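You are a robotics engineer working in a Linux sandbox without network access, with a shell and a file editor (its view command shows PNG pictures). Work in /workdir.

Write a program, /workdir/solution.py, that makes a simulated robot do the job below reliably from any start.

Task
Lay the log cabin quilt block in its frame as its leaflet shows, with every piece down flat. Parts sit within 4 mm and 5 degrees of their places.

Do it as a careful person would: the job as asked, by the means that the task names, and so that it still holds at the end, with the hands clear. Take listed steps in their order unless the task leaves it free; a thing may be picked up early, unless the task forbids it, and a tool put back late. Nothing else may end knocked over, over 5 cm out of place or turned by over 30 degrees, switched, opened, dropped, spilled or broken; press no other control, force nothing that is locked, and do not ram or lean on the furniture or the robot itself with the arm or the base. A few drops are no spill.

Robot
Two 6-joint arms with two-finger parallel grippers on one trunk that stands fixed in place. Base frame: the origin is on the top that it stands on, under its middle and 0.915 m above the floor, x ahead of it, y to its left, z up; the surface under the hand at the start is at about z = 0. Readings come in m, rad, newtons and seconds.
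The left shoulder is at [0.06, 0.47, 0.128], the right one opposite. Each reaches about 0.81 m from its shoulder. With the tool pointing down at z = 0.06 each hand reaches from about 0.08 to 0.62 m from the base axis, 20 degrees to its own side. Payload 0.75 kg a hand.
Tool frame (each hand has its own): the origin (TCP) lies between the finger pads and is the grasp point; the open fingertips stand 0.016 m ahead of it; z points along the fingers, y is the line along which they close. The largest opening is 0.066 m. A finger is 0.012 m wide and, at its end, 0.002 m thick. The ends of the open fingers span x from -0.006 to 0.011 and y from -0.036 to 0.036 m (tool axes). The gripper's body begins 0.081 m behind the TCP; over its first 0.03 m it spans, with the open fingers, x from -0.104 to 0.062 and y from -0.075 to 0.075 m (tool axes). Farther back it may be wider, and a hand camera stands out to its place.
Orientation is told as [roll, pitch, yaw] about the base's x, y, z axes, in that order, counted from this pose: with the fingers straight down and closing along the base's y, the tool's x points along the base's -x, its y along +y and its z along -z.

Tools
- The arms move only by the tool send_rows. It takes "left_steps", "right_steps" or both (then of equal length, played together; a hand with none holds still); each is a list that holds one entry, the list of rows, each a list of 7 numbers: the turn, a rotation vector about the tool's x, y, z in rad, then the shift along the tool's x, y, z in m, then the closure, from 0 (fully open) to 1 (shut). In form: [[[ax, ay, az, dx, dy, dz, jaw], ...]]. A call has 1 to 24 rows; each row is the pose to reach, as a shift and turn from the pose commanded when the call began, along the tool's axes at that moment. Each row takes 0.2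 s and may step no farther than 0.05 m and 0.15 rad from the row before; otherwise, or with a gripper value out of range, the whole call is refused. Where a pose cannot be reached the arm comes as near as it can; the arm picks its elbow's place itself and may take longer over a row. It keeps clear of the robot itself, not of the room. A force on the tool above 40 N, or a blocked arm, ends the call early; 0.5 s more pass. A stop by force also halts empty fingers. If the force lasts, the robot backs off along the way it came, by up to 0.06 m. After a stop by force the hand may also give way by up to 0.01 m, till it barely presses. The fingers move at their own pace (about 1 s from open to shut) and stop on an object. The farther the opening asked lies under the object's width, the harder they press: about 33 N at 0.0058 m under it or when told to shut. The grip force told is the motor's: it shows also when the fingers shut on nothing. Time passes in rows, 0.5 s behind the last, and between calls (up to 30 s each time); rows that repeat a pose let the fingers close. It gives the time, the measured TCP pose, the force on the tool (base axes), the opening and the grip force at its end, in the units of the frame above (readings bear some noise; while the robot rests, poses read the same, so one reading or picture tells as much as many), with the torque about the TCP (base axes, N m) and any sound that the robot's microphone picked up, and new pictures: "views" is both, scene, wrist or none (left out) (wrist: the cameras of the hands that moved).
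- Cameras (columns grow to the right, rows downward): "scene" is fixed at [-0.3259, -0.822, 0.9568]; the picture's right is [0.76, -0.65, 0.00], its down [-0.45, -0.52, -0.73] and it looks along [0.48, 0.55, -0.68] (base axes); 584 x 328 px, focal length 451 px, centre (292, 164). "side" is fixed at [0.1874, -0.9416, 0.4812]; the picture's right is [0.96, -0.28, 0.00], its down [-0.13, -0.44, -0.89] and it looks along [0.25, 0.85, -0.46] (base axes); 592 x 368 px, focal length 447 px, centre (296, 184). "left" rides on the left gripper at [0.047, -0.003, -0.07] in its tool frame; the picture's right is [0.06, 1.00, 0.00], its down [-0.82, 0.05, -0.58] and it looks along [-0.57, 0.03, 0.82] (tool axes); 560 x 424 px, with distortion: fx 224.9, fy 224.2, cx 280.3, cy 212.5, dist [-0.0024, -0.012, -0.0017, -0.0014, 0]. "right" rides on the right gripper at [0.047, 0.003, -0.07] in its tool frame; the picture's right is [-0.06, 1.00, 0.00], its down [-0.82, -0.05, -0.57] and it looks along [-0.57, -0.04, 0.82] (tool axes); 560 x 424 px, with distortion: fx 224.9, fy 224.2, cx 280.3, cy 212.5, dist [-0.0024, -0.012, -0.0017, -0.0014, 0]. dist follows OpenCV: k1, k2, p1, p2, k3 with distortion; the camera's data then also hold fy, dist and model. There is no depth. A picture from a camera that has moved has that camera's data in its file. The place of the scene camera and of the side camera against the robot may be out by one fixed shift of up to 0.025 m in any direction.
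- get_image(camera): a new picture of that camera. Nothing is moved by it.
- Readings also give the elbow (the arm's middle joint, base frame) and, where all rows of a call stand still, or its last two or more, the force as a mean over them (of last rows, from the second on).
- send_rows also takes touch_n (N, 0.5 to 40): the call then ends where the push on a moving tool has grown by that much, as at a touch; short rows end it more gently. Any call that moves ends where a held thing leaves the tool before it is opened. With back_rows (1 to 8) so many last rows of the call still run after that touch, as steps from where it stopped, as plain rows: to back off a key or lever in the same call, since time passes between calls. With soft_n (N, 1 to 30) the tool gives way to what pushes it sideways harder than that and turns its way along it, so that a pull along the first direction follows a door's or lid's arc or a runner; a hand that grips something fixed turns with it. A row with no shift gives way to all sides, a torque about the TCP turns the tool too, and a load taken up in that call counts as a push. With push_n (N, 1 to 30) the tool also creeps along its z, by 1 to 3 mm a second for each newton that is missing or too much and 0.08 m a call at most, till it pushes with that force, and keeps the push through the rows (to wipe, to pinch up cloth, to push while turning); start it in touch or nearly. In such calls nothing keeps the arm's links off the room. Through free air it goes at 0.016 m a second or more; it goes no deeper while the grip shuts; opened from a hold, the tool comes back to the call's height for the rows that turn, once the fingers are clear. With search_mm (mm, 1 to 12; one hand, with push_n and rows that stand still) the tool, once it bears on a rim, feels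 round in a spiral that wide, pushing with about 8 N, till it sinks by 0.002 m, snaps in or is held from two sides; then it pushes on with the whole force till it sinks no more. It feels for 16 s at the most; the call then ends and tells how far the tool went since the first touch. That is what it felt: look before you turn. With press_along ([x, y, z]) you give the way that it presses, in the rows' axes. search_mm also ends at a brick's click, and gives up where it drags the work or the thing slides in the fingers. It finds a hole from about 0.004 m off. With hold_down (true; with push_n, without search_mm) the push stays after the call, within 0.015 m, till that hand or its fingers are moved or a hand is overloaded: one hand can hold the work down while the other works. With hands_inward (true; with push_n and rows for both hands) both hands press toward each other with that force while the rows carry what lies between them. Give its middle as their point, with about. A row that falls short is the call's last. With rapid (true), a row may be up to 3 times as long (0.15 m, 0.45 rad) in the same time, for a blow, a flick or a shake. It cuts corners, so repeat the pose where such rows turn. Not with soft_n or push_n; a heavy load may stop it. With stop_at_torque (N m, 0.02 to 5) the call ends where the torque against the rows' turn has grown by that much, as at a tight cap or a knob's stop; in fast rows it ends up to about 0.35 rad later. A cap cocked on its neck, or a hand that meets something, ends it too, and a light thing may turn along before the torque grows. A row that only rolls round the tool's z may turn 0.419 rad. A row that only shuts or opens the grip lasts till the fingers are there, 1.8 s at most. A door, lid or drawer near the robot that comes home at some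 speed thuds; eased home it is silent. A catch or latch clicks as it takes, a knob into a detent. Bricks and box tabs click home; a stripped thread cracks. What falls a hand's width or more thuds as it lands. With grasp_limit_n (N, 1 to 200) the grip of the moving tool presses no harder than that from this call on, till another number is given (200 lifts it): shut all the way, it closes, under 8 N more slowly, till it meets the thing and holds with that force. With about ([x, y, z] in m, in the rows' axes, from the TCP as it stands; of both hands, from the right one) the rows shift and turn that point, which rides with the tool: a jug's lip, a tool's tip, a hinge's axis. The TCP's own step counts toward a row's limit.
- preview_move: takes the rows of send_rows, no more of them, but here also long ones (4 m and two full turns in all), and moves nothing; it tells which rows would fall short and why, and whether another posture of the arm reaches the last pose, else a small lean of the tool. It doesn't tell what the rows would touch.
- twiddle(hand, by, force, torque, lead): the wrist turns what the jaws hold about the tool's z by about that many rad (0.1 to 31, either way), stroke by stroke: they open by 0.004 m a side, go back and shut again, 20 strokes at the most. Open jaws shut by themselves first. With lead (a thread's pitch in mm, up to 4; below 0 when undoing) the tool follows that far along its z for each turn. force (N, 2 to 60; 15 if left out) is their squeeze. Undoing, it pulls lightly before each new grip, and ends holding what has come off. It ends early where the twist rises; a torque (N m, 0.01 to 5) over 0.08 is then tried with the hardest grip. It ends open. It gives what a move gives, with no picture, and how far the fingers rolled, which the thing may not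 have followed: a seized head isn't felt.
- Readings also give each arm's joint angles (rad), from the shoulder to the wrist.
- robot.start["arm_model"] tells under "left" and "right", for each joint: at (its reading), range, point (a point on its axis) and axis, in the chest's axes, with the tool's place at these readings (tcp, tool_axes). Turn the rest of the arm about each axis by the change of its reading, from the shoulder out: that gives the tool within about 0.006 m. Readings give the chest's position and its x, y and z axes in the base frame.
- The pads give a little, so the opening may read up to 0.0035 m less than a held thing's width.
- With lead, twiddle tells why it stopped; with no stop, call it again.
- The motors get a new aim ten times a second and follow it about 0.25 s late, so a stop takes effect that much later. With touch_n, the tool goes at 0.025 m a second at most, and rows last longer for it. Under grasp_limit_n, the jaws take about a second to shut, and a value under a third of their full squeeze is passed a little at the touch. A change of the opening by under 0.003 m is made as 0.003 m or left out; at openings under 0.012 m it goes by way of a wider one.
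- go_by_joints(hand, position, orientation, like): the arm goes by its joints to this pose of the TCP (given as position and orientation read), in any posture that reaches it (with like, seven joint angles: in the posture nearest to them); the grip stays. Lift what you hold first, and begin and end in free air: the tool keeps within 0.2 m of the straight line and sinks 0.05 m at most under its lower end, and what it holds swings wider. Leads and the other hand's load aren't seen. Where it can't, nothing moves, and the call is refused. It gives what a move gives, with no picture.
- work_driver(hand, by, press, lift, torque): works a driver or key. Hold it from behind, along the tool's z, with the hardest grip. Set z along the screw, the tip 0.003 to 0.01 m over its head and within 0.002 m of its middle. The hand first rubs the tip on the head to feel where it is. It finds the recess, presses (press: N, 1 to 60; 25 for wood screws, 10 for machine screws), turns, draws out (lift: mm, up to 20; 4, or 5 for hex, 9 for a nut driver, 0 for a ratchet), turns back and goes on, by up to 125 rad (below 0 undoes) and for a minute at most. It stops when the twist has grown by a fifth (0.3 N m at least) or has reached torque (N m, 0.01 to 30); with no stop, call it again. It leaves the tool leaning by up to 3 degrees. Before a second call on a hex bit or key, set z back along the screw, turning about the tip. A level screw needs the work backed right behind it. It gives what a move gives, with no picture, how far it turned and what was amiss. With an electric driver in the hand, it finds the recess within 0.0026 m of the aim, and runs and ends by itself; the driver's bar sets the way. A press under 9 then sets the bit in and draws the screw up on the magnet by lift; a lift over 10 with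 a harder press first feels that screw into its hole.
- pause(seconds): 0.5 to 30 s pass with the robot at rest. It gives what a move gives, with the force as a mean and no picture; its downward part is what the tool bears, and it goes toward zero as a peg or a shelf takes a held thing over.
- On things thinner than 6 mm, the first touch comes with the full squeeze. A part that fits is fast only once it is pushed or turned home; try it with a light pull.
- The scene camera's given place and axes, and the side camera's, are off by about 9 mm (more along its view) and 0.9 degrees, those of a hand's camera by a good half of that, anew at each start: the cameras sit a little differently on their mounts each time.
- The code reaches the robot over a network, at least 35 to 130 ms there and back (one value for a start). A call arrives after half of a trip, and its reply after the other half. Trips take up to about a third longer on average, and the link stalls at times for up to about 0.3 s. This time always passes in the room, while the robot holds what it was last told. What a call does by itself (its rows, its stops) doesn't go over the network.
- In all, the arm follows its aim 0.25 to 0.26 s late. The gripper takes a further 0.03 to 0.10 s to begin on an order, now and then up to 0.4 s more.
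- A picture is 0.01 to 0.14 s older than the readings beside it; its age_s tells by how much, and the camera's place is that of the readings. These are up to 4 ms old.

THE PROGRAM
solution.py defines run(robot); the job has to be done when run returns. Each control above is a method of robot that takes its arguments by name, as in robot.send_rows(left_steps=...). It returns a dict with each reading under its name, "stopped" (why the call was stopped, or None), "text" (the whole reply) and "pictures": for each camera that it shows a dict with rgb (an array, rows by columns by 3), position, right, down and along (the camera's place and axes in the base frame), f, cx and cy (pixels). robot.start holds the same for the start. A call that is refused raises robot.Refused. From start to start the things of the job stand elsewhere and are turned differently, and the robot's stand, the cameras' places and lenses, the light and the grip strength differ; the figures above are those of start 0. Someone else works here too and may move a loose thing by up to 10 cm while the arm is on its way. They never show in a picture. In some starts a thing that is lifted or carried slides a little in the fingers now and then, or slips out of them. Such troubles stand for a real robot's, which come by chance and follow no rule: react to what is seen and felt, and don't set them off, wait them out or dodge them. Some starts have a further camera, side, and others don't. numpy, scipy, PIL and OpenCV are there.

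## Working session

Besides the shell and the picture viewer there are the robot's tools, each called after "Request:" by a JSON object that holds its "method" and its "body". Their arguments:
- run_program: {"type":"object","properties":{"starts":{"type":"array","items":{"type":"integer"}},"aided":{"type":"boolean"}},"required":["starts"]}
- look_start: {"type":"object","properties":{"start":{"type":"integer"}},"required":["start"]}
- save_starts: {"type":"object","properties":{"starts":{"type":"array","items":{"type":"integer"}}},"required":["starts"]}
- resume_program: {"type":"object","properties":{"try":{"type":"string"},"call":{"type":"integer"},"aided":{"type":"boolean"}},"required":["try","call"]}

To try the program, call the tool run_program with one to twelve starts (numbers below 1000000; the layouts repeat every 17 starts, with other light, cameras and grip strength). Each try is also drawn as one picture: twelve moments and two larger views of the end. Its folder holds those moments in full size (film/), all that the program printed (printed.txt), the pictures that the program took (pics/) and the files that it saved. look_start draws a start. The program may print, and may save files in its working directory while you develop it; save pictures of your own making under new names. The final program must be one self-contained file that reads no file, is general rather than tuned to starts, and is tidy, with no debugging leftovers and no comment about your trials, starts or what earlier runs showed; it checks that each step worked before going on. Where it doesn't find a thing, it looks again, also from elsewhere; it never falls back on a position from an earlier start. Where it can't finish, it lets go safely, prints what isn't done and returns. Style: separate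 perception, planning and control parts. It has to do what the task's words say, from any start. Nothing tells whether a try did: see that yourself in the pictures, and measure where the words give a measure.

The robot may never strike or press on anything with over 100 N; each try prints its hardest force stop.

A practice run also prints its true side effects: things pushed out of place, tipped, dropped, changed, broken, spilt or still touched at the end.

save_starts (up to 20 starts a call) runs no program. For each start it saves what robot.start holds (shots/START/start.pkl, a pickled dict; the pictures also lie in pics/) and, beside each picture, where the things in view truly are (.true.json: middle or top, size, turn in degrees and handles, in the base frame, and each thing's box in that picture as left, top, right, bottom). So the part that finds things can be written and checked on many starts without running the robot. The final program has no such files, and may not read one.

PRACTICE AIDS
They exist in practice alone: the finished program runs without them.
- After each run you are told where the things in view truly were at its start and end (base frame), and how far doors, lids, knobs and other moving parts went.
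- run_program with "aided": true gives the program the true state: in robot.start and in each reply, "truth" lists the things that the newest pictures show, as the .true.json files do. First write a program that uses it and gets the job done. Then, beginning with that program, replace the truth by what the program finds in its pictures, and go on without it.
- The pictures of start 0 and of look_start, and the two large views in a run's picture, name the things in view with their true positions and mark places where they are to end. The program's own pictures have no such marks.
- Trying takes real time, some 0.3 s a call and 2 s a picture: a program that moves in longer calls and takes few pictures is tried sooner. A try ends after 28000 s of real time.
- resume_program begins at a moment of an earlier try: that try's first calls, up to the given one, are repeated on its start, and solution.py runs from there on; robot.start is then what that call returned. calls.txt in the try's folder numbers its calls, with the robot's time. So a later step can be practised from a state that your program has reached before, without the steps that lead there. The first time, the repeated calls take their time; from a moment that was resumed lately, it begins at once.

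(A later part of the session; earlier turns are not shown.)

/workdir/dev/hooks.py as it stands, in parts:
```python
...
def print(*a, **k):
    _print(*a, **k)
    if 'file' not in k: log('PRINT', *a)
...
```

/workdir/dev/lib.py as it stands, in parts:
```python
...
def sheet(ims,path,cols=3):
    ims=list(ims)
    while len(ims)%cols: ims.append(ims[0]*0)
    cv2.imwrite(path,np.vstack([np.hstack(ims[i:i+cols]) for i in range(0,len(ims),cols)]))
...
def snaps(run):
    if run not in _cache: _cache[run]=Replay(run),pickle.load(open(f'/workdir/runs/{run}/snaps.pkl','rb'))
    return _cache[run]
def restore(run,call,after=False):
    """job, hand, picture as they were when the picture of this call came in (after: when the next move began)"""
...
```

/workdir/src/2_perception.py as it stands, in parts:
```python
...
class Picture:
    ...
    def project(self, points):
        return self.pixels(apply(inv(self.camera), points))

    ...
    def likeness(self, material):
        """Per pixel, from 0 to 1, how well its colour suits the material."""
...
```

```bash
cd /workdir && cat src/5_planning.py; cat dev/build.sh; cat dev/extra.py; cat dev/lib.py
```

```text
# ======================================================================================
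# Planning
# ======================================================================================

CLEAR_HEIGHT = 62 * MM      # what travels stays above this, and so above every piece
FARTHEST_GRIP = 0.40        # farther ahead the hand would meet what stands behind the work
ATTEMPTS = 8                # per step


class Unfinished(Exception):
    """The job cannot be completed."""


class FrameLost(Mishap):
    """The frame has to be looked for from higher up."""


class BadGrip(Mishap):
    """The held piece has to be put down and taken anew."""


class Seat:
    """Where a piece lies once all before it are pushed outward, and the walls around it.

    Its x points to the end that goes in first, the one with the higher wall; side tells which way
    along its y the outer wall is, and is 0 for the hearth.
    """

    def __init__(self, piece, walls):
        """walls maps (axis, sign) to the distance and top of the free space's wall; it is updated."""
        self.size = length, width, height = piece.size
        along = int(abs(piece.place[0, 0]) < 0.5)
        across, side = 1 - along, int(np.sign(piece.place[1 - along, 3]))
        end = max((1, -1), key=lambda sign: walls[along, sign][1])
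        self.first_wall, self.last_wall = walls[along, end][1], walls[along, -end][1]
        self.outer_wall = walls[across, side or 1][1]
        self.slack = walls[along, 1][0] + walls[along, -1][0] - length
        centre = np.array([(walls[axis, 1][0] - walls[axis, -1][0]) / 2 for axis in (0, 1)])
        if side:
            centre[across] = side * (walls[across, side][0] - width / 2)
            walls[across, side] = (walls[across, side][0] - width, FLOOR + height)
        self.pose = level((*centre, 0), along * np.pi / 2 + (end < 0) * np.pi)
        self.side = side * np.sign(self.pose[across, 1])

    def at(self, along, outward, first_end, last_end):
        """A pose in the frame's axes: off the seat's middle, its ends' undersides at these heights."""
        return (self.pose @ shift(along, outward * self.side, (first_end + last_end) / 2)
                @ spin(y=np.arcsin((last_end - first_end) / self.size[0])) @ shift(z=self.size[2] / 2))

    def lowest(self, depth):
        """How low the piece's underside can go before fingers that hold it so deep meet the wall."""
        return max(FLOOR + 1 * MM, self.outer_wall + 1.5 * MM + depth - self.size[2])

    def way_in(self, lowest):
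        """The pose above the seat, and the poses that lead from there to between the walls.

        A log dips one end in, well clear of the walls, and slides up to that end's wall; that
        brings the other end clear, so it can go down level.  The hearth goes straight down.
        """
        within = max(lowest, self.last_wall - 5 * MM)
        if not self.side:
            above = self.first_wall + 3 * MM
            return self.at(0, 0, above, above), [self.at(0, 0, within, within)]
        first, last = self.first_wall - 4.5 * MM, self.last_wall + 3.5 * MM
        back, ahead, inward = self.slack / 2 - 4.5 * MM, 3 * MM - self.slack / 2, -4 * MM
        return (self.at(back, inward, first + 9.5 * MM, last + 9.5 * MM),
                [self.at(back, inward, first, last), self.at(ahead, inward, first, last),
                 self.at(ahead, inward, within, within)])

    def misfit(self, placement):
        """For a pose in the frame's axes: how far it is off along, and the worse end across and upward."""
        ends = apply(inv(self.pose) @ placement, np.array([(1, 0, -1), (-1, 0, -1)]) * self.size / 2)
        across = -ends[:, 1] * self.side if self.side else abs(ends[:, 1])
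        return np.array([abs(ends[:, 0].mean()), across.max(), ends[:, 2].max() - FLOOR])

    def holds(self, placement):
        """Whether a piece at that pose in the frame's axes is laid."""
        along, gap, up = self.misfit(placement)
        return up < 3 * MM and along < self.slack / 2 + 1 * MM and gap < (1.5 if self.side else 3) * MM


Grasp = namedtuple('Grasp', 'tool opening depth')


def finger_room(opening):
    """Points that fill the lower part of both fingers, in the tool frame."""
    up, along, out, side = np.meshgrid(np.arange(0, 41, 5) * MM, (0, 0.5, 1), (0, 0.5, 1), (1, -1))
    return np.stack([-4.75 * MM - 0.37 * up + along * (9.5 * MM + 0.57 * up),
                     side * (opening / 2 + out * (3.1 * MM + 0.43 * up)), FINGERTIP - up], -1).reshape(-1, 3)


def grasp_for(scene, piece):
    """The grasp that is as deep, as near the middle and as wide open as the neighbours allow."""
    length, width, height = piece.size
    drawn_back = np.clip(min(0, FARTHEST_GRIP - piece.pose[0, 3]) * piece.pose[0, 0], -length / 4, length / 4)
    others = [along for along in np.linspace(-0.35, 0.35, 11) * (length - 10 * MM)
              if apply(piece.pose, (along, 0, 0))[0] < FARTHEST_GRIP]
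    options = []
    for along in [drawn_back] + others:
        for depth in (min(11 * MM, 0.6 * height), 6 * MM):
            for play in (8 * MM, 5 * MM, 3 * MM):
                tool = piece.pose @ shift(along, 0, height / 2 + FINGERTIP - depth) @ FINGERS_DOWN
                opening = min(width + 2 * play, Arm.WIDEST)
                room = scene.clearance(apply(tool, finger_room(opening)), piece)
                merit = 10 * min(room, 2.5 * MM) + depth + play - 0.2 * abs(along - drawn_back)
                options.append((merit, Grasp(tool, opening, depth)))
    return max(options, key=itemgetter(0))[1]


class Hand:
    """An arm with its camera."""

    def __init__(self, robot, side):
        self.arm = Arm(robot, side)
        self.camera = HandCamera(robot.start, self.arm.calibration)
        self.outward = 1 if side == 'left' else -1
        self.easy_yaw = -30 * DEG * self.outward
        self.home = self.station(0.2, 0.22) if side == 'left' else self.station(0.24, 0.37)
        self.parked = False

    def station(self, ahead, aside, height=0.3):
        return self.arm.chain.drawn_in(shift(ahead, aside * self.outward, height) @ FINGERS_DOWN)

    def easiest(self, piece, placement, grip):
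        """The turn of the piece into itself that spares the wrist, for a pose and a grip."""
        period = np.pi / 2 if piece.size[0] == piece.size[1] else np.pi
        off = yaw_of(placement @ inv(grip) @ FINGERS_DOWN) - self.easy_yaw
        return spin(z=wrap(off, period) - off)

    def reaches(self, piece, placement):
        """Whether it can carry the piece to above that pose."""
        return self.arm.chain.reaches(shift(*placement[:2, 3], CLEAR_HEIGHT + piece.size[2] + 8 * MM) @ FINGERS_DOWN)


class Job:
    JOLT = spread(1.5, 0, 0, 0.7)       # how far the loose frame slides at a touch

    def __init__(self, robot):
        self.left, self.right = self.hands = Hand(robot, 'left'), Hand(robot, 'right')
        self.scene = Scene([hand.arm.calibration for hand in self.hands])
        walls = {(axis, sign): (OPENING, RIM_TOP) for axis in (0, 1) for sign in (1, -1)}
        self.seats = {piece: Seat(piece, walls) for piece in self.scene.pieces}
        self.active = self.right    # the hand that moved last
        self.holder = None          # the hand that holds scene.held
        self.grip = None            # that piece's pose in its tool frame
        self.origin = None          # and where the piece was taken from

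    # ---- getting about ----

    def travel_height(self, hand):
        if hand is not self.holder:
            return CLEAR_HEIGHT + FINGERTIP + 10 * MM
        return CLEAR_HEIGHT + self.grip[2, 3] + abs(self.grip[2, :3]) @ self.scene.held.size / 2

    def aloft(self, hand, tool):
        return hand.arm.chain.drawn_in(shift(z=max(0, self.travel_height(hand) - tool[2, 3])) @ tool)

    def travel(self, hand, goal):
        """Goes up, over and down to the goal, the other hand having made way."""
        for other in self.hands:
            if other is not hand:
                self.park(other)
        self.active, hand.parked = hand, False
        self._fly(hand, goal)

    def _fly(self, hand, goal):
        low = [tool for tool in (hand.arm.tool, goal) if tool[2, 3] < self.travel_height(hand) - 4 * MM]
        hand.arm.move(*(self.aloft(hand, tool) for tool in low), goal)

    def park(self, hand):
        if not hand.parked:
            self._fly(hand, hand.home)
            hand.parked = True

    # ---- looking ----

    def picture(self, hand):
        """A new picture.  If the hand holds a piece, it also tells how the piece sits."""
        picture = hand.camera.picture(hand.arm.photograph())
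        self.scene.enter(picture)
        if hand is self.holder:
            self.check_hold()
            grip = self.scene.follow_held(picture, self.grip)
            if grip is None:
                raise BadGrip(f'the {self.scene.held.name} is not seen in the fingers')
            self.grip = grip
        return picture

    def see_frame(self, picture, *unsettled):
        scene = self.scene
        if not scene.follow_frame(picture, *unsettled):
            scene.unsettle(scene.frame, spread(5, 0, 0, 2))
            if not scene.follow_frame(picture, *unsettled, length=400, share=0.8):
                raise FrameLost('the frame is not where it was')

    def see_piece(self, hand, piece, own):
        """Looks at a piece that may have shifted by a spread.  Gives the picture."""
        scene, picture = self.scene, self.picture(hand)
        if piece.on_frame:
            self.see_frame(picture, piece)
        scene.unsettle(piece, own)
        if not scene.follow_piece(picture, piece):
            scene.find_piece(picture, piece, anyhow=True)
            raise Mishap(f'the {piece.name} is not where it was')
        return picture

    def find_frame(self, hand):
        for ahead, aside in ((0.19, 0.05), (0.28, 0.12), (0.19, 0.22), (0.3, 0.3)):
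            self.travel(hand, hand.station(ahead, aside, 0.25))
            if self.scene.find_frame(self.picture(hand)):
                return
        raise Unfinished('the frame is not to be found')

    def calibrate(self, hand):
        for aside in (0.05, 0.2, 0.3):
            hand.arm.set_fingers(25 * MM, wait=False)
            self.travel(hand, hand.station(0.19, aside, 0.25))
            narrow = hand.arm.photograph()
            hand.arm.set_fingers(Arm.WIDEST)
            if hand.camera.calibrate([narrow, hand.arm.photograph()]):
                return
        raise Unfinished(f'the {hand.arm.side} camera does not show the fingers')

    def survey(self, hand):
        """Gets to know the hand's camera, the frame and the pieces on the hand's own tray."""
        self.calibrate(hand)
        self.find_frame(hand)
        self.park(hand)
        picture = self.picture(hand)
        for piece in self.scene.pieces:
            if piece.pose is None:
                self.scene.find_piece(picture, piece)

    def search(self, piece, hands):
        """Looks over the table from place after place until the piece is found."""
        for hand in hands:
            hand.arm.set_fingers(Arm.WIDEST, wait=False)
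            for ahead, aside in ((0.16, 0.22), (0.29, 0.22), (0.32, 0.4), (0.19, 0.42), (0.17, 0.05), (0.28, 0.06)):
                self.travel(hand, hand.station(ahead, aside, 0.22))
                if self.scene.find_piece(self.picture(hand), piece, anyhow=True):
                    return
        raise Unfinished(f'the {piece.name} is not to be found')

    def view_of(self, hand, piece):
        """A pose from which the hand's camera sees all of the piece."""
        length, _, height = piece.size
        over = level(piece.pose[:3, 3], yaw_of(piece.pose))
        return self.aloft(hand, over @ shift(-max(0, length / 2 - 25 * MM), 0, height / 2 + 66 * MM) @ FINGERS_DOWN)

    # ---- taking and putting ----

    def seat_of(self, piece):
        return self.scene.frame.pose @ self.seats[piece].pose

    def hand_for(self, piece):
        able = [hand for hand in (self.right, self.left) if hand.reaches(piece, piece.pose)]
        if not able:
            raise Unfinished(f'the {piece.name} is out of reach')
        return max(able, key=lambda hand: hand.reaches(piece, self.seat_of(piece)))

    def pick(self, hand, piece):
        arm, scene, width = hand.arm, self.scene, piece.size[1]
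        piece.pose = piece.pose @ hand.easiest(piece, piece.pose, FINGERS_DOWN)
        arm.set_fingers(width + 16 * MM, wait=False)
        self.travel(hand, self.view_of(hand, piece))
        self.see_piece(hand, piece, piece.freedom(2, 2, 0.5, 0))
        grasp = grasp_for(scene, piece)
        arm.move(grasp.tool @ shift(z=-grasp.depth - 10 * MM))
        piece.print = Print(self.see_piece(hand, piece, piece.freedom(0.5, 0.5, 0, 0)), piece)
        grasp = grasp_for(scene, piece)
        if abs(arm.opening - grasp.opening) > 3 * MM:
            arm.set_fingers(grasp.opening)
        arm.move(grasp.tool @ shift(z=-grasp.depth - 4 * MM), grasp.tool, pace=Arm.SLOW, within=1 * MM)
        if piece.on_frame:
            scene.unsettle(scene.frame, self.JOLT / 3)
        self.holder, scene.held, self.origin = hand, piece, piece.pose
        self.grip = shift(y=-(inv(arm.tool) @ piece.pose)[1, 3]) @ inv(arm.tool) @ piece.pose
        piece.on_frame = False
        arm.set_fingers(width - 7 * MM)
        self.check_hold()
        arm.move(self.aloft(hand, arm.tool), pace=Arm.SLOW)
        self.check_hold()

    def holds(self):
        return -4.5 * MM < self.holder.arm.opening - self.scene.held.size[1] < 2 * MM

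    def check_hold(self):
        if not self.holds():
            raise Mishap(f'the {self.scene.held.name} is not in the fingers')

    def let_go(self, base):
        """Opens the fingers, so that the piece settles on the height base."""
        arm, piece = self.holder.arm, self.scene.held
        placement = arm.tool @ self.grip
        self.scene.put(piece, level((*placement[:2, 3], base + piece.size[2] / 2), yaw_of(placement)),
                       piece.freedom(1.5, 1.5, 0.5, 0))
        self.holder = self.scene.held = None
        arm.set_fingers(piece.size[1] + 12 * MM)

    def put_back(self):
        """Returns the held piece to where it was taken from."""
        hand, tool = self.holder, shift(z=1 * MM) @ self.origin @ inv(self.grip)
        self.travel(hand, self.aloft(hand, tool))
        hand.arm.move(tool, pace=Arm.SLOW)
        self.let_go(self.origin[2, 3] - self.scene.held.size[2] / 2)

    def tool_for(self, placement):
        """The tool's pose that brings the held piece to a pose in the frame's axes."""
        return self.scene.frame.pose @ placement @ inv(self.grip)

    def line_up(self, hand, placement, within):
        """Brings the held piece from behind, where the frame shows best, to a pose above it."""
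        self.travel(hand, self.aloft(hand, self.tool_for(placement) @ shift(x=60 * MM)))
        for _ in range(6):
            self.see_frame(self.picture(hand))
            miss = difference(self.tool_for(placement), hand.arm.tool)
            if max(abs(miss[:3]).max(), abs(miss[3:]).max() * self.scene.held.size[0] / 2) < within:
                return
            hand.arm.move(self.tool_for(placement), pace=Arm.SLOW, within=within * 0.6)
        raise Mishap(f'the {self.scene.held.name} does not line up')

    def lowest(self, piece):
        return self.seats[piece].lowest(piece.size[2] / 2 - apply(inv(self.grip), (0, 0, FINGERTIP))[2])

    def ease(self, hand, piece, placements):
        """Moves the held piece gently through poses in the frame's axes.  Gives its gap to the outer wall."""
        scene, seat = self.scene, self.seats[piece]
        flip = hand.easiest(piece, self.seat_of(piece), self.grip)
        hand.arm.move(*(self.tool_for(placement @ flip) for placement in placements), pace=Arm.GENTLE)
        scene.unsettle(scene.frame, self.JOLT)
        self.see_frame(self.picture(hand))
        _, gap, up = seat.misfit(inv(scene.frame.pose) @ hand.arm.tool @ self.grip)
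        if FLOOR + up > placements[-1][2, 3] - piece.size[2] / 2 + 3.5 * MM:
            raise Mishap(f'the {piece.name} does not go down')
        return gap

    def insert(self, hand, piece):
        """Lowers the held piece into its seat, pushes it to the outer wall and lets go."""
        seat = self.seats[piece]
        above = seat.way_in(FLOOR)[0] @ hand.easiest(piece, self.seat_of(piece), self.grip)
        self.line_up(hand, above, (2.5 if seat.side else 1.3) * MM)
        self.ease(hand, piece, seat.way_in(self.lowest(piece))[1])
        lowest = self.lowest(piece)
        way = [seat.at(0, -3 * MM, lowest, lowest)] * bool(seat.side)
        for push in (1.5 * MM, 2 * MM, 3 * MM):
            if self.ease(hand, piece, way + [seat.at(0, push, lowest, lowest)]) < 0.7 * MM or not seat.side:
                break
            way = []
        self.let_go(FLOOR)
        self.scene.unsettle(self.scene.frame, self.JOLT / 2)

    def hand_on(self, hand, piece):
        """Rests the piece where both hands reach it: on the first log, or else beside the frame."""
        frame, first = self.scene.frame, self.scene.pieces[0]
        spots = [(5 * MM, FLOOR + first.size[2])] * first.laid + [(55 * MM, 0)]
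        for outward, base in spots:
            rest = self.seats[first].at(0, outward, base, base) @ shift(z=(piece.size[2] - first.size[2]) / 2)
            if all(each.reaches(piece, frame.pose @ rest) for each in self.hands):
                rest = rest @ hand.easiest(piece, frame.pose @ rest, self.grip)
                self.line_up(hand, shift(z=20 * MM) @ rest, 3 * MM)
                hand.arm.move(self.tool_for(shift(z=5 * MM) @ rest), self.tool_for(shift(z=0.5 * MM) @ rest),
                              pace=2 * Arm.GENTLE)
                self.let_go(base)
                self.scene.unsettle(frame, self.JOLT / 2)
                return
        raise Unfinished(f'the {piece.name} cannot be handed on')

    def seated(self, piece):
        return piece.on_frame and self.seats[piece].holds(inv(self.scene.frame.pose) @ piece.pose)

    def check(self, hand, piece):
        """Looks whether the piece lies flat in its seat."""
        self.travel(hand, self.view_of(hand, piece))
        self.see_piece(hand, piece, piece.freedom(0.5, 0.5, 2, 2))
        if not self.seated(piece):
            raise Mishap(f'the {piece.name} does not sit well')
        flat = level((*piece.pose[:2, 3], FLOOR + piece.size[2] / 2), yaw_of(piece.pose))
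        self.scene.put(piece, flat, piece.freedom(0.5, 0.4, 0.1, 0))
        piece.laid = True

    # ---- the whole ----

    def lay(self, piece):
        """Takes the piece from wherever it is to its seat, by way of the other hand if need be."""
        for _ in range(3):
            if self.holder is None:
                if piece.pose is None:
                    self.search(piece, sorted(self.hands, key=lambda hand: hand is not self.active))
                if self.seated(piece):
                    return self.check(self.active, piece)
                self.pick(self.hand_for(piece), piece)
            if self.holder.reaches(piece, self.seat_of(piece)):
                self.insert(self.holder, piece)
                return self.check(self.active, piece)
            self.hand_on(self.holder, piece)
        raise Mishap(f'the {piece.name} does not get to a hand that reaches its seat')

    def recover(self, mishap):
        """Gets back to a state from which a step can begin."""
        for hand in self.hands:
            if hand.arm.command is None:
                hand.arm.regain(self.travel_height(hand))
        if self.holder and not self.holds():
            hand, piece = self.holder, self.scene.held
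            self.holder = self.scene.held = piece.pose = None
            hand.arm.set_fingers(Arm.WIDEST, wait=False)
            self._fly(hand, hand.station(hand.arm.tool[0, 3] - 0.05, hand.outward * hand.arm.tool[1, 3], 0.18))
            self.scene.find_piece(self.picture(hand), piece, anyhow=True)
        if self.holder and isinstance(mishap, BadGrip):
            self.put_back()
        if isinstance(mishap, FrameLost):
            self.find_frame(self.active)

    def persist(self, step, *arguments):
        """Does a step, and does it again after each mishap."""
        mishap = None
        for _ in range(ATTEMPTS):
            try:
                self.recover(mishap)
                return step(*arguments)
            except Mishap as trouble:
                print(f'Mishap: {trouble}.')
                mishap = trouble
        raise Unfinished(mishap)

    def inspect(self):
        """Looks over the finished block until it has seen every piece in it."""
        hand, unseen = self.right, self.scene.pieces
        hand.arm.set_fingers(Arm.WIDEST, wait=False)
        for back, aside in ((0.06, 0), (0.02, 0.05), (0.02, -0.05)):
            self.travel(hand, hand.arm.chain.drawn_in(self.scene.frame.pose @ shift(-back, aside, 0.22) @ FINGERS_DOWN))
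            picture = self.picture(hand)
            self.see_frame(picture)
            unseen = [piece for piece in unseen if not (self.scene.shows(picture, piece) and self.seated(piece))]
            if not unseen:
                return
        for piece in unseen:
            piece.laid = False
        raise Unfinished('the last look does not show every piece in its seat')

    def work(self):
        for hand in (self.right, self.left):
            self.persist(self.survey, hand)
        for piece in self.scene.pieces:
            self.persist(self.lay, piece)
        self.persist(self.inspect)

    def leave(self):
        if self.holder:
            self.put_back()
        for hand in self.hands:
            self.park(hand)


def run(robot):
    job = Job(robot)
    try:
        job.work()
        print('The quilt block is laid.')
    except Unfinished as reason:
        missing = ', '.join(piece.name for piece in job.scene.pieces if not piece.laid)
        print(f'Not done, as {reason}.  Not laid: {missing or "nothing"}.')
    try:
        job.persist(job.leave)
    except Unfinished as reason:
        print(f'The hands are not clear, as {reason}.')
#!/bin/sh
cd /workdir && cat src/[0-9]_*.py > solution.py
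[ "$1" = final ] || cat dev/hooks.py >> solution.py
[ -f dev/extra.py ] && [ "$1" != final ] && cat dev/extra.py >> solution.py
python3 -m py_compile solution.py && rm -rf __pycache__ && wc -l solution.py
ATTEMPTS = 5
import sys,pickle,glob,json,time
for _f in sorted(glob.glob('/workdir/src/[0-9]_*.py')): exec(compile(open(_f).read(),_f,'exec'))
np.set_printoptions(suppress=True,linewidth=200,precision=3)
def read_cam(p): return pose(p['position'],Rotation.from_matrix(np.c_[p['right'],p['down'],p['along']]).as_matrix())
def draw(pic,bodies,measured=None,z=2,text=''):
    im=np.clip(pic.rgb[...,::-1]*(.6+.4*pic.clear[...,None]),0,255).astype(np.uint8)
    im=cv2.resize(im,None,fx=z,fy=z,interpolation=cv2.INTER_CUBIC)
    e=Edges(pic,bodies,measured or bodies)
    if len(e.point):
        o,s=e.offsets(2)
        for p,a,b,al in zip(e.pixel,o,s,e.alone):
            c=((0,255,0) if al else (255,255,0)) if abs(a)<(1 if al else 2) and b>9 else (0,0,255)
            cv2.circle(im,tuple(np.int32((p+.5)*z*16-8).tolist()),int(z*10),c,-1,cv2.LINE_AA,4)
    im=np.ascontiguousarray(im[::-1,::-1]);cv2.putText(im,text,(5,18),0,.5,(0,255,255),1,cv2.LINE_AA)
    return im
def sheet(ims,path,cols=3):
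    ims=list(ims)
    while len(ims)%cols: ims.append(ims[0]*0)
    cv2.imwrite(path,np.vstack([np.hstack(ims[i:i+cols]) for i in range(0,len(ims),cols)]))
U=np.array([MM]*3+[DEG]*3)
import os
class Replay:
    class Refused(Exception): pass
    def __init__(s,run):
        d=f'/workdir/runs/{run}'; s.start,s.replies=pickle.load(open(d+'/replies.pkl','rb')); s.n=0
        pngs=[f for f in sorted(glob.glob(d+'/pics/*.png'),key=lambda f:int(os.path.basename(f).split('_')[0])) if not os.path.basename(f).startswith('000_')]
        s.png=dict(zip([i for i,(n,_) in enumerate(s.replies) if n=='get_image'],pngs))
    def reply(s,i):
        n,r=s.replies[i]
        if n=='get_image': r={**r,'pictures':{c:{**p,'rgb':cv2.imread(s.png[i])[...,::-1].copy()} for c,p in r['pictures'].items()}}
        return r
    def __getattr__(s,name):
        def f(**k):
            if s.n>=len(s.replies) or s.replies[s.n][0]!=name: raise KeyboardInterrupt(f'diverged at {s.n}')
            s.n+=1; return s.reply(s.n-1)
        return f
_cache={}
def snaps(run):
    if run not in _cache: _cache[run]=Replay(run),pickle.load(open(f'/workdir/runs/{run}/snaps.pkl','rb'))
    return _cache[run]
def restore(run,call,after=False):
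    """job, hand, picture as they were when the picture of this call came in (after: when the next move began)"""
    rb,ss=snaps(run); s=ss[call,after]; job=Job(rb); sc=job.scene
    for h,(est,mount,white,reply) in zip(job.hands,s['hands']):
        h.arm.calibration.estimate=est.copy(); h.camera.mount=mount; h.camera.white=white; h.arm.reply=rb.start if reply<0 else rb.replies[reply][1]
    for b,(p,on,laid) in zip([sc.frame]+sc.pieces,s['bodies']):
        b.pose=p
        if b is not sc.frame: b.on_frame,b.laid=on,laid
    sc.belief.covariance=s['cov'].copy(); hand=job.hands[s['hand']]
    if s['held'] is not None: sc.held=sc.pieces[s['held']]; job.holder=job.hands[s['holder']]; job.grip=s['grip']
    pic=hand.camera.picture({**hand.arm.reply,'pictures':rb.reply(call-1)['pictures']})
    return job,hand,pic
```

```bash
cd /workdir && cat dev/hooks.py; cat dev/snap.py; cat dev/ov.py; cat dev/sum.py; cat dev/d1.py; ls runs | tail -30; ls shots | head -50; ls dev
```

```text
# ---------------- development hooks ----------------
import pickle as _pickle, time as _time, os as _os, traceback as _tb
np.set_printoptions(suppress=True, linewidth=200, precision=1)
_LOG = open('log.txt', 'w'); _S = dict(n=0, call=0, t=0, job=None, replies=[]); _ims = []
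def log(*a):
    print(f'[{_S["call"]:3d} {_S["t"]:5.0f}]', *a, file=_LOG); _LOG.flush()
_print = print
def print(*a, **k):
    _print(*a, **k)
    if 'file' not in k: log('PRINT', *a)
_U = np.array([MM] * 3 + [DEG] * 3)
def _draw(pic, bodies, measured=None, z=1.5, text=''):
    im = np.clip(pic.rgb[..., ::-1] * (.7 + .3 * pic.clear[..., None]), 0, 255).astype(np.uint8)
    im = cv2.resize(im, None, fx=z, fy=z, interpolation=cv2.INTER_CUBIC)
    e = Edges(pic, bodies, measured or bodies)
    if len(e.point):
        o, s = e.offsets(2)
        for p, a, b, al in zip(e.pixel, o, s, e.alone):
            c = ((0, 255, 0) if al else (255, 255, 0)) if abs(a) < (1 if al else 2) and b > 9 else (0, 0, 255)
            cv2.circle(im, tuple(np.int32((p + .5) * z * 16 - 8).tolist()), int(z * 10), c, -1, cv2.LINE_AA, 4)
    im = np.ascontiguousarray(im[::-1, ::-1]); cv2.putText(im, text, (5, 18), 0, .55, (0, 255, 255), 1, cv2.LINE_AA)
    return im
def _save(pic, bodies, text, measured=None):
    _os.makedirs('ov', exist_ok=True); _S['n'] += 1
    cv2.imwrite(f'ov/{_S["call"]:03d}_{_S["n"]:03d}.jpg', _draw(pic, bodies, measured, text=f'{_S["call"]} {text}'), [1, 85])
def _wrap(cls, name):
    def deco(f):
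        old = getattr(cls, name); setattr(cls, name, lambda *a, **k: f(old, *a, **k))
    return deco
_sup = []
@_wrap(Fit, 'support')
def _(old, s, *b):
    r = old(s, *b); _sup[:] = [f'L{r.length:.0f} e{r.edges:.2f} c{r.colour:.2f} ends{[round(float(x),2) for x in r.ends]}', s]
    return r
@_wrap(Fit, 'conclude')
def _(old, s, ok):
    body = s.measured[0]; y = s.root @ s.moved
    a = inv(s.first[body]) @ s.picture.calibration._tool(s.picture.angles, s.first[s.picture.calibration]); b = inv(body.pose) @ s.picture.tool
    log('  follow', body.name, ok, _sup[0], 'rel', difference(b, a) / _U, 'chi %.1f' % norm(s.moved), 'at', body.pose[:3, 3] / MM, round(yaw_of(body.pose) / DEG, 1))
    _save(s.picture, s.bodies, f'{"" if ok else "FAILED "}follow {body.name} {_sup[0]}', s.measured)
    return old(s, ok)
_match = []
@_wrap(Print, '_settle')
def _(old, s, *a):
    r = old(s, *a); _match.append(round(float(r[0]), 2)); return r
@_wrap(Print, 'locate')
def _(old, s, pic, guess):
    _match.clear(); r = old(s, pic, guess); sc = _S['job'].scene
    if sc.held is None:
        log('  print', s.piece.name, _match, None if r is None else difference(inv(guess) @ r, pose()) / _U)
        if r is not None: s.piece.pose = r; _save(pic, sc.bodies(), f'print {_match}', [s.piece])
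    return r
@_wrap(Job, '__init__')
def _(old, s, robot): old(s, robot); _S['job'] = s
@_wrap(Scene, 'follow_held')
def _(old, s, pic, grip):
    clear = pic.clear.copy(); _sup[:] = ['']; r = old(s, pic, grip)
    nominal = inv(shift(z=s.held.size[2] / 2 + FINGERTIP) @ FINGERS_DOWN)
    log('  held', _match, _sup[0], None if r is None else difference(inv(nominal) @ r, pose()) / _U, 'SLID %.1f' % ((r[2, 3] - grip[2, 3]) / MM) if r is not None and abs(r[2, 3] - grip[2, 3]) > 1e-3 else '')
    after, pic.clear = pic.clear, clear; _save(pic, s.bodies() + [s.held], f'held {r is not None} {_match} {_sup[0]}', [s.held]); pic.clear = after
    return r
@_wrap(Scene, 'shows')
def _(old, s, pic, piece):
    r = old(s, pic, piece); log('  shows', piece.name, r); return r
@_wrap(Scene, 'find_frame')
def _(old, s, pic):
    r = old(s, pic); log('  find_frame', r, _sup[:1], s.frame.pose is not None and (s.frame.pose[:2, 3] / MM, round(yaw_of(s.frame.pose) / DEG, 1)))
    r or _save(pic, s.bodies(), f'find_frame {r}'); return r
@_wrap(Scene, 'find_piece')
def _(old, s, pic, piece, anyhow=False):
    r = old(s, pic, piece, anyhow)
    if r or anyhow:
        log('  find_piece', piece.name, r, r and (piece.pose[:3, 3] / MM, round(yaw_of(piece.pose) / DEG, 1), round(tilt_of(piece.pose) / DEG, 1), piece.on_frame))
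        _save(pic, s.bodies(), f'find {piece.name} {r}')
    return r
@_wrap(Arm, 'move')
def _(old, s, *goals, **k):
    c = _S['call']
    old(s, *goals, **k)
    log('  move', s.side[0], goals[-1][:3, 3] / MM, round(yaw_of(goals[-1] @ FINGERS_DOWN) / DEG), 'miss', difference(s.tool, goals[-1]) / _U, 'calls', _S['call'] - c, 'op', round(s.opening / MM, 1))
@_wrap(Seat, 'misfit')
def _(old, s, placement):
    r = old(s, placement); e = apply(inv(s.pose) @ placement, np.array([(1, 0, -1), (-1, 0, -1)]) * s.size / 2); e = e[np.argsort(-e[:, 0])]
    log('  MISFIT along %.1f' % (e[:, 0].mean() / MM), 'outward', e[:, 1] * (s.side or 1) / MM, 'up', (e[:, 2] - FLOOR) / MM); return r
@_wrap(HandCamera, 'calibrate')
def _(old, s, replies):
    m = s.mount; r = old(s, replies); log('  mount', s.side, r, difference(s.mount, m) / _U); return r
for _n in [n for n in ('pick', 'insert', 'hand_on', 'check', 'search', 'let_go', 'inspect', 'nudge', 'survey', 'put_back', 'right_up') if hasattr(Job, n)]:
    def _mk(n):
        @_wrap(Job, n)
        def _(old, s, *a, **k):
            log(n.upper(), *[x.name if hasattr(x, 'name') else x.arm.side for x in a if isinstance(x, (Piece, Hand))]); return old(s, *a, **k)
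    _mk(_n)
class _Spy:
    def __init__(s, robot): s._r = robot; s.start = robot.start; s.Refused = robot.Refused
    def __getattr__(s, n):
        f = getattr(s._r, n)
        def g(**k):
            r = f(**k); _S['call'] += 1; _S['t'] = r.get('t', _S['t'])
            if r.get('stopped') or 'sound' in r['text'] or 'heard' in r['text']: log('REPLY', r['stopped'], [l for l in r['text'].split('\n') if not l.startswith(('left_', 'right_', 'chest'))])
            _S['replies'].append((n, {**r, 'pictures': {c: {a: b for a, b in p.items() if a != 'rgb'} for c, p in r['pictures'].items()}}))
            return r
        return g
_run = run
def run(robot):
    t0 = _time.process_time()
    try: _run(_Spy(robot))
    except Exception: log(_tb.format_exc()); raise
    finally:
        _pickle.dump((robot.start, _S['replies']), open('replies.pkl', 'wb')); log('cpu', round(_time.process_time() - t0))
# replays runs with their own solution.py and saves the state at each picture
exec(open('/workdir/dev/lib.py').read())
import tempfile,io,contextlib
for run in sys.argv[1:]:
    rb=Replay(run); os.chdir(tempfile.mkdtemp()); G={}
    exec(compile(open(f'/workdir/runs/{run}/solution.py').read(),'solution.py','exec'),G); G['_save']=lambda *a,**k:None
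    out={}; S={}
    def state(job,hand):
        sc=job.scene; idx=lambda r:-1 if r is rb.start else next(i for i,(n,x) in enumerate(rb.replies) if x is r)
        return dict(hands=[(h.arm.calibration.estimate.copy(),h.camera.mount,h.camera.white,idx(h.arm.reply)) for h in job.hands],
            bodies=[(b.pose,b.on_frame,getattr(b,'laid',0)) for b in [sc.frame]+sc.pieces],cov=sc.belief.covariance.copy(),hand=job.hands.index(hand),
            held=sc.held and sc.pieces.index(sc.held),holder=job.holder and job.hands.index(job.holder),grip=job.grip)
    def wrap_(cls,name,f):
        old=getattr(cls,name); setattr(cls,name,lambda *a,**k:f(old,*a,**k))
    def flush():
        if S.get('open'): out[S['open'],True]=state(S['job'],S['hand']); S['open']=None
    def picture(old,job,hand,*a,**k): flush(); S.update(job=job,hand=hand); return old(job,hand,*a,**k)
    def enter(old,sc,pic): old(sc,pic); out[rb.n,False]=state(S['job'],S['hand']); S['open']=rb.n
    def call(old,*a,**k): flush(); return old(*a,**k)
    wrap_(G['Job'],'picture',picture); wrap_(G['Scene'],'enter',enter); wrap_(G['Arm'],'_call',call)
    try:
        with contextlib.redirect_stdout(io.StringIO()): G['_run'](rb)
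    except KeyboardInterrupt as e: print(e)
    print(run,rb.n,len(rb.replies),len(out)); pickle.dump(out,open(f'/workdir/runs/{run}/snaps.pkl','wb'))
import sys,glob,cv2,numpy as np
# usage: ov.py RUN:call[:k] ...   (k = which overlay of that call, default first)
fs=[]
for a in sys.argv[1:]:
    r,c,*k=a.split(':'); r=r if '_' in r else None
    d=r or d
    fs.append(sorted(glob.glob(f'/workdir/runs/{d.replace("_","_start")}/ov/{int(c):03d}_*.jpg'))[int(k[0]) if k else 0])
ims=[cv2.imread(f) for f in fs][:6];cols=2 if len(ims)<=4 else 3
if cols==3: ims=[cv2.resize(i,None,fx=.75,fy=.75,interpolation=cv2.INTER_AREA) for i in ims]
if len(ims)==1: cols=1
while len(ims)%cols: ims.append(ims[0]*0)
cv2.imwrite('/workdir/v/o.jpg',np.vstack([np.hstack(ims[i:i+cols]) for i in range(0,len(ims),cols)]),[1,92])
import re,sys,glob
# one line per insertion: outward gaps after each stage and at the check
for run in sys.argv[1:]:
  for f in sorted(glob.glob(f'/workdir/runs/{run}*/log.txt')):
    print('==',f.split('/')[-2]); cur=''
    for l in open(f):
        t=re.sub(r'\s+',' ',l[11:]).strip().replace('[ ','[').replace(' ]',']')
        if t.startswith(('INSERT','HAND_ON')):
            if cur: print(cur)
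            cur=l[1:4].strip()+' '+t[0]+' '+' '.join(t.split()[1:]).replace(' log','').replace('right','r').replace('left','l')+':'; m=[]
        elif t.startswith('MISFIT') and cur and not cur.endswith('.'):
            a=re.findall(r'-?\d+\.\d*',t); cur+=f' o{a[1]},{a[2]}'+(f' a{a[0]} u{a[3]},{a[4]} .' if '| ' in cur[-22:] or cur.endswith('|') else '')
        elif t.startswith('CHECK') and not cur.endswith('.'): cur+=' |'
        elif t.startswith('PRINT') and cur: cur+=' !'+t[-14:]
    print(cur)
exec(open('/workdir/dev/lib.py').read())
import re
run=sys.argv[1]
rb,ss=snaps(run); calls=sorted(c for c,a in ss if not a); pr=None
for c,nxt in zip(calls,calls[1:]+[None]):
    s=ss[c,False]
    if s['held'] is None and nxt and ss[nxt,False]['held'] is not None and (c,True) in ss:
        job,hand,pic=restore(run,c,True); piece=job.scene.pieces[ss[nxt,False]['held']]; pr=Print(pic,piece); grip=None; print(c,'print',piece.name,pr.known.mean().round(2),pr.channel)
    elif s['held'] is not None and pr:
        job,hand,pic=restore(run,c); grip=job.grip if grip is None else grip
        nominal=inv(shift(z=piece.size[2]/2+FINGERTIP-GRIP_DEPTH)@FINGERS_DOWN)
        t=time.time(); m,p=pr._settle(pic,pic.tool@grip); t1=time.time(); q=pr.locate(pic,pic.tool@grip@shift(.015,0,.002)@spin(y=.15))
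        print('  ',c,round(float(m),2),'was',(difference(inv(nominal)@grip,pose())/U).round(1),'now',(difference(inv(nominal)@inv(pic.tool)@p,pose())/U).round(1),'far',q is not None and (difference(q,p)/U).round(1),round(t1-t,2),round(time.time()-t1,2))
        r=pr.locate(pic,pic.tool@grip)
        if r is not None: grip=inv(pic.tool)@r
002_start2
003_start3
004_start3
005_start3
006_start0
007_start0
007_start10
007_start3
008_start0
009_start0
010_start0
011_start0
012_start0
012_start1
012_start2
012_start3
012_start4
012_start5
013_start0
013_start10
013_start3
014_start0
014_start1
014_start10
014_start2
014_start3
014_start4
0
1
10
11
12
13
14
15
16
2
3
4
5
6
7
8
9
a1.py
a2.py
a3.py
a4.py
a5.py
a6.py
a7.py
a8.py
a9.py
b1.pkl
b1.py
b10.py
b11.py
b2.py
b3.pkl
b3.py
b4.py
b5.pkl
b5.py
b6.py
b7.py
b8.py
b9.py
basic.py
build.sh
c1.py
c2.py
d1.py
d2.py
d3.py
d4.py
d5.py
d6.py
extra.py
hooks.py
kin.py
leaf.py
lib.py
ov.py
snap.py
sum.py
t1.py
t2.py
t2b.py
t3.py
vis0.py
```

View /workdir/start0/pics/000_scene.png

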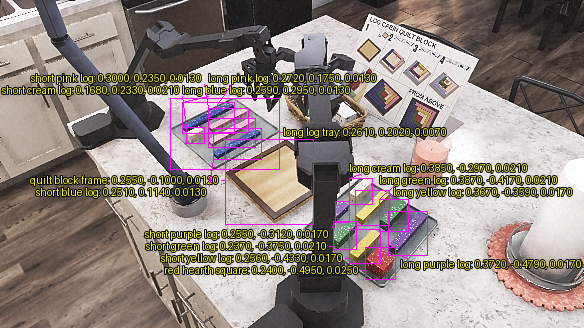

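```bash
cd /workdir && for s in 0 1 2 3 4 10; do echo "== $s"; grep -n "PRINT" runs/014_start$s/log.txt | cut -c1-150 | head -14; done; python3 dev/sum.py 014_start0 014_start2 | head -40; cat dev/d3.py; cat dev/d6.py
```

```text
== 0
108:[ 75   137] PRINT Mishap: the long pink log is not where it was.
124:[ 87   156] PRINT Mishap: the frame is not where it was.
186:[126   228] PRINT Mishap: the frame is not where it was.
282:[186   337] PRINT Mishap: the frame is not where it was.
323:[211   383] PRINT Mishap: the frame is not where it was.
409:[263   473] PRINT Mishap: the frame is not where it was.
520:[339   612] PRINT Not done, as the short cream log is not to be found.  Not laid: short cream log, red hearth square.
== 1
106:[ 72   132] PRINT Mishap: the long pink log is not where it was.
111:[ 74   136] PRINT Mishap: the long pink log is not where it was.
116:[ 76   139] PRINT Mishap: the long pink log is not where it was.
124:[ 80   148] PRINT Mishap: the long pink log is not where it was.
132:[ 84   156] PRINT Mishap: the long pink log is not where it was.
133:[ 84   156] PRINT Not done, as the long pink log is not where it was.  Not laid: long pink log, short pink log, long purple log, short purple log,
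== 2
55:[ 37    72] PRINT Mishap: the long blue log does not sit well.
253:[172   324] PRINT Mishap: the frame is not where it was.
308:[204   377] PRINT Mishap: the short purple log does not sit well.
369:[241   436] PRINT Mishap: the long yellow log is not where it was.
453:[292   526] PRINT Mishap: the frame is not where it was.
473:[302   544] PRINT Mishap: the frame is not where it was.
493:[312   562] PRINT Mishap: the frame is not where it was.
541:[341   614] PRINT Mishap: the frame is not where it was.
576:[361   654] PRINT Mishap: the long cream log is not where it was.
636:[408   748] PRINT Not done, as the short cream log is not to be found.  Not laid: short cream log, red hearth square.
== 3
224:[158   301] PRINT Mishap: the frame is not where it was.
250:[171   323] PRINT Mishap: the long purple log does not sit well.
339:[225   414] PRINT Mishap: the long yellow log does not sit well.
408:[265   485] PRINT Mishap: the short yellow log does not sit well.
443:[283   514] PRINT Mishap: the short yellow log is not where it was.
446:[285   523] PRINT Mishap: the right arm stopped: out of reach.
449:[287   525] PRINT Mishap: the right arm stopped: out of reach.
452:[289   527] PRINT Mishap: the right arm stopped: out of reach.
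453:[289   527] PRINT Not done, as the right arm stopped: out of reach.  Not laid: short yellow log, long green log, short green log, long cream log, 
454:[291   530] PRINT Mishap: the right arm stopped: out of reach.
455:[293   532] PRINT Mishap: the right arm stopped: out of reach.
456:[295   534] PRINT Mishap: the right arm stopped: out of reach.
457:[297   537] PRINT Mishap: the right arm stopped: out of reach.
458:[299   539] PRINT Mishap: the right arm stopped: out of reach.
== 4
99:[ 66   122] PRINT Mishap: the frame is not where it was.
161:[105   196] PRINT Mishap: the frame is not where it was.
174:[111   206] PRINT Mishap: the frame is not where it was.
238:[152   289] PRINT Mishap: the frame is not where it was.
264:[165   310] PRINT Mishap: the long purple log does not sit well.
311:[195   360] PRINT Mishap: the frame is not where it was.
327:[203   378] PRINT Mishap: the frame is not where it was.
347:[213   400] PRINT Mishap: the frame is not where it was.
363:[221   418] PRINT Mishap: the frame is not where it was.
376:[227   433] PRINT Mishap: the frame is not where it was.
377:[227   433] PRINT Not done, as the frame is not where it was.  Not laid: short purple log, long yellow log, short yellow log, long green log, shor
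== 10
34:[ 26    50] PRINT Mishap: the left arm stopped: stopped in row 9 (left hand): the held thing left the tool; the commanded pose is now the measured 
149:[105   189] PRINT Mishap: the short pink log is not where it was.
174:[121   221] PRINT Mishap: the short pink log is not where it was.
186:[127   234] PRINT Mishap: the frame is not where it was.
198:[133   244] PRINT Mishap: the frame is not where it was.
210:[139   254] PRINT Mishap: the frame is not where it was.
211:[139   254] PRINT Not done, as the frame is not where it was.  Not laid: short pink log, long purple log, short purple log, long yellow log, short
== 014_start0
27 I l long blue: o-4.5,-4.3 o-0.1,0.1 | o-0.2,0.2 a-0.1 u-0.7,-0.2 .
45 H l short blue: o-0.7,-175.2
61 I r short blue: o-5.,-4.6 o-0.2,-0.1 | o0.1,0.1 a0.2 u-1.,-0.5 . ! where it was.
83 H l long pink: ! where it was.
89 H l long pink: o-180.7,-180.6
103 I r long pink: o-3.6,-3.1 o-0.3,0.1 | o0.1,0.2 a-0.7 u-0.8,-0.9 .
122 H l short pink: ! where it was.
128 H l short pink: o-12.9,-162.4
142 I r short pink: o-3.1,-3.2 o0.1,0.
160 I r long purple: o-3.9,-4.2 o-0.3,0.5 | o-1.5,-1.3 a1.2 u-1.9,-2.9 .
178 I r short purple: o-4.2,-4.5 ! where it was.
189 I r short purple: o-3.9,-4.8 o-0.3,-0.2 | o-0.,-0.1 a0.4 u-1.8,-2.3 .
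207 I r long yellow: ! where it was.
213 I r long yellow: o-3.8,-3.2 o-0.3,0.5 | o-1.4,-0.5 a0.4 u-1.8,-1.3 .
232 I r short yellow: o-3.7,-3.9 o0.,-0.8 o0.1,-0.8 o0.5,-0.8 | o-0.2,-0.6 a0.7 u-1.1,-1.1 .
255 I r long green: o-4.4,-4.4 ! where it was.
265 I r long green: o-4.2,-3.9 o0.,0.2 | o-1.4,-1.2 a-1.1 u-1.2,-0.8 .
283 I r short green: o-3.5,-3.4 o0.2,0.1 | o0.1,-0.8 a-0.6 u-1.8,-1.7 .
303 I r long cream: o-4.1,-4.4 o-0.2,0.2 | o-0.7,-0.8 a1.1 u-1.1,-1.1 . !hearth square.
== 014_start2
26 I l long blue: o-3.8,-3.9 o0.3,0.2 | o-0.4,-2.6 a0.5 u-1.5,-1.5 . ! not sit well.
45 I r long blue: o-4.6,-4.5 o0.2,0.1 | o0.1,0.1 a1.0 u-1.5,-1.6 .
64 H l short blue: o-0.9,-175.4
78 I r short blue: o-4.6,-4.6 o0.1,0.1 | o0.,-0.3 a0.4 u-1.6,-2.3 .
97 H l long pink: o-181.7,-181.5
111 I r long pink: o-3.7,-3.6 o-0.3,-0.1 | o-0.1,-0.8 a-1.1 u-1.3,-1.3 .
130 H l short pink: o-13.1,-162.6
148 I r short pink: o-4.4,-4.8 o0.6,0.
166 I r long purple: ! where it was.
174 I r long purple: o-3.,-3.6 o0.1,-0.
193 I r short purple: o-4.6,-4.3 o0.5,-0.4 | o-2.2,-2. a1.3 u-1.7,-1.8 . ! not sit well.
211 I r short purple: o-5.2,-4.2 o0.3,-0.4 | o0.1,-0. a1.2 u-1.7,-1.8 .
229 I r long yellow: o-3.3,-2.5 o-0.2,0.4 | ! where it was.
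248 I r long yellow: o-4.6,-4.1 o-0.2,-0.2 | o-0.2,-0.1 a0.3 u-1.9,-1.2 .
266 I r short yellow: o-4.8,-4.5 o-0.,-0.3 | o-1.,-1.4 a-0.4 u-1.,-1.3 .
284 I r long green: o-3.9,-4.6 ! where it was.
294 I r long green: o-3.1,-3.5 ! where it was.
304 I r long green: o-2.7,-2.9 ! where it was.
314 I r long green: o-4.4,-4.4 o-0.2,-0.4 | o-1.,-1. a-0.5 u-1.6,-1.2 .
exec(open('/workdir/dev/lib.py').read())
import json
# colours of visible faces
def truth(st):
    T={}
    for f in glob.glob(f'/workdir/shots/{st%17}/pics/*.true.json'):
        d=json.load(open(f))
        for t in d.get('things',d): T[t['name']]=t
    return T
rows=[]
for run in sys.argv[2:]:
    st=int(run.split('start')[1]); T=truth(st); rb,ss=snaps(run)
    for c,a in sorted(ss):
        if not a: continue
        job,hand,pic=restore(run,c,True); sc=job.scene
        if sc.frame.pose is None: continue
        for p in sc.pieces:
            if p.pose is None and 'cream' in p.name: p.pose=level(T[p.name]['centre'],T[p.name]['yaw']*DEG)
        B=sc.bodies()+([sc.held] if sc.held else [])
        if sc.held: sc.held.pose=pic.tool@job.grip
        px=np.dstack(np.meshgrid(np.arange(0,560,3.),np.arange(0,424,3.)))
        lab=faces_seen(pic,B,px); lab[sample(pic.clear,px)<.99]=-2
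        col=sample(pic.rgb,px); w=table_white(rb.reply(c-1)['pictures'][hand.arm.side]['rgb'])
        for l in np.unique(lab[lab>=0]):
            m=cv2.erode(np.uint8(lab==l),np.ones((3,3)))>0
            if m.sum()<12: continue
            mat=MATERIALS[l//6%len(MATERIALS)]
            rows.append((st,c,hand.outward,mat,l%6==5,np.median(col[m],0),hand.camera.white,w,sample(pic.likeness(mat),px)[m].mean()))
pickle.dump(rows,open(sys.argv[1],'wb'))
exec(open('/workdir/dev/lib.py').read())
# frame-follow metrics at true and displaced poses
rng=np.random.default_rng(0); rows=[]
def metrics(pic,B,group):
    e=Edges(pic,B,group)
    if len(e.point)<8: return [0]*5
    o,s=e.offsets(3); scale=pic.focal[0]/apply(inv(pic.camera),e.point)[:,2]*MM
    w=e.length; tol=np.clip(.6*scale,1,2)+~e.alone*.7
    f=(abs(o)<tol)&(s>9)
    b=(e.inside!=e.outside)
    ac=e.normal[:,None]*np.c_[[2,3,4]]; ins,out=(sample(pic.rgb,e.pixel[:,None]+k*ac) for k in (-1,1))
    con=np.zeros(len(o))
    for k in np.unique(e.edge):
        m=e.edge==k; con[m]=norm(np.median(ins[m].mean(1)-out[m].mean(1),0))
    g=f&(con>12)
    return [w.sum(),np.average(f,weights=w),w[b].sum(),np.average(f,weights=w*b+1e-9),np.average(g,weights=w*b+1e-9)]
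for run in sys.argv[2:]:
    rb,ss=snaps(run); log=open(f'runs/{run}/log.txt').read()
    import re
    calls=sorted({int(c) for c in re.findall(r'\[ *(\d+) +\d+\]   follow frame',log)})
    for c in calls[2::2]:
        job,hand,pic=restore(run,c); sc=job.scene
        if sc.frame.pose is None: continue
        if sc.held: sc.held.pose=pic.tool@ss.get((c,True),ss[c,False])['grip']; pic.hide_piece(sc.held)
        group=[b for b in sc.on_frame() if b is sc.frame or b.laid]; P={b:b.pose for b in group}; ref=None
        for d in (0,5,12,35):
            a=rng.uniform(0,7); M=shift(d*MM*np.cos(a),d*MM*np.sin(a))
            for b in group: b.pose=M@P[b]
            fit=Fit(sc.belief,pic,sc.bodies(),group).search(*group).refine(); rel=inv(pic.tool)@sc.frame.pose
            if ref is None: ref=rel
            rows.append((run,c,d,norm(difference(rel,ref)[:3])/MM,sc.held is not None,*metrics(pic,sc.bodies(),group),norm(fit.moved))); fit.conclude(False)
pickle.dump(rows,open(sys.argv[1],'wb'))
```

```bash
cd /workdir && cat > dev/e1.py <<'E'
exec(open('/workdir/dev/lib.py').read())
# left-hand survey pictures, cropped round the short cream
ims=[]
for run in sorted(os.listdir('runs')):
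    if not run.startswith('014'): continue
    rb,ss=snaps(run); st=int(run.split('start')[1])
    T={}
    for f in glob.glob(f'/workdir/shots/{st%17}/pics/*.true.json'):
        d=json.load(open(f))
        for t in d.get('things',d): T[t['name']]=t
    c=[c for c,a in sorted(ss) if not a and ss[c,a]['hand']==0][1]
    job,hand,pic=restore(run,c); t=T['short cream log']; p=pic.project(np.array(t['centre']))
    print(run,c,p,hand.camera.white,job.scene.pieces[11].pose is not None, ss[c,True]['bodies'][12][0] is not None)
    im=cv2.getRectSubPix(np.clip(pic.rgb,0,255).astype(np.uint8),(150,110),tuple(map(float,p)))[::-1,::-1,::-1]
    lk=cv2.getRectSubPix(pic.likeness('cream'),(150,110),tuple(map(float,p)))[::-1,::-1]
    ims.append(cv2.resize(np.vstack([im,np.uint8(255*np.dstack([lk]*3))]),None,fx=3,fy=3,interpolation=cv2.INTER_CUBIC))
sheet(ims,'v/o.jpg',3)
E
OMP_NUM_THREADS=1 python3 dev/e1.py
```

```text
014_start0 19 [292.976  63.323] [230. 224. 223.] False False
014_start1 19 [291.538  47.361] [226.  221.5 217.5] False False
014_start10 19 [328.827  59.215] [211.5 213.  215.5] False False
014_start2 19 [312.214  58.582] [237.5 230.5 228. ] False False
014_start3 19 [289.851  69.827] [231.  214.5 205. ] False False
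014_start4 19 [313.518  78.572] [238.5 224.5 219. ] False False
```

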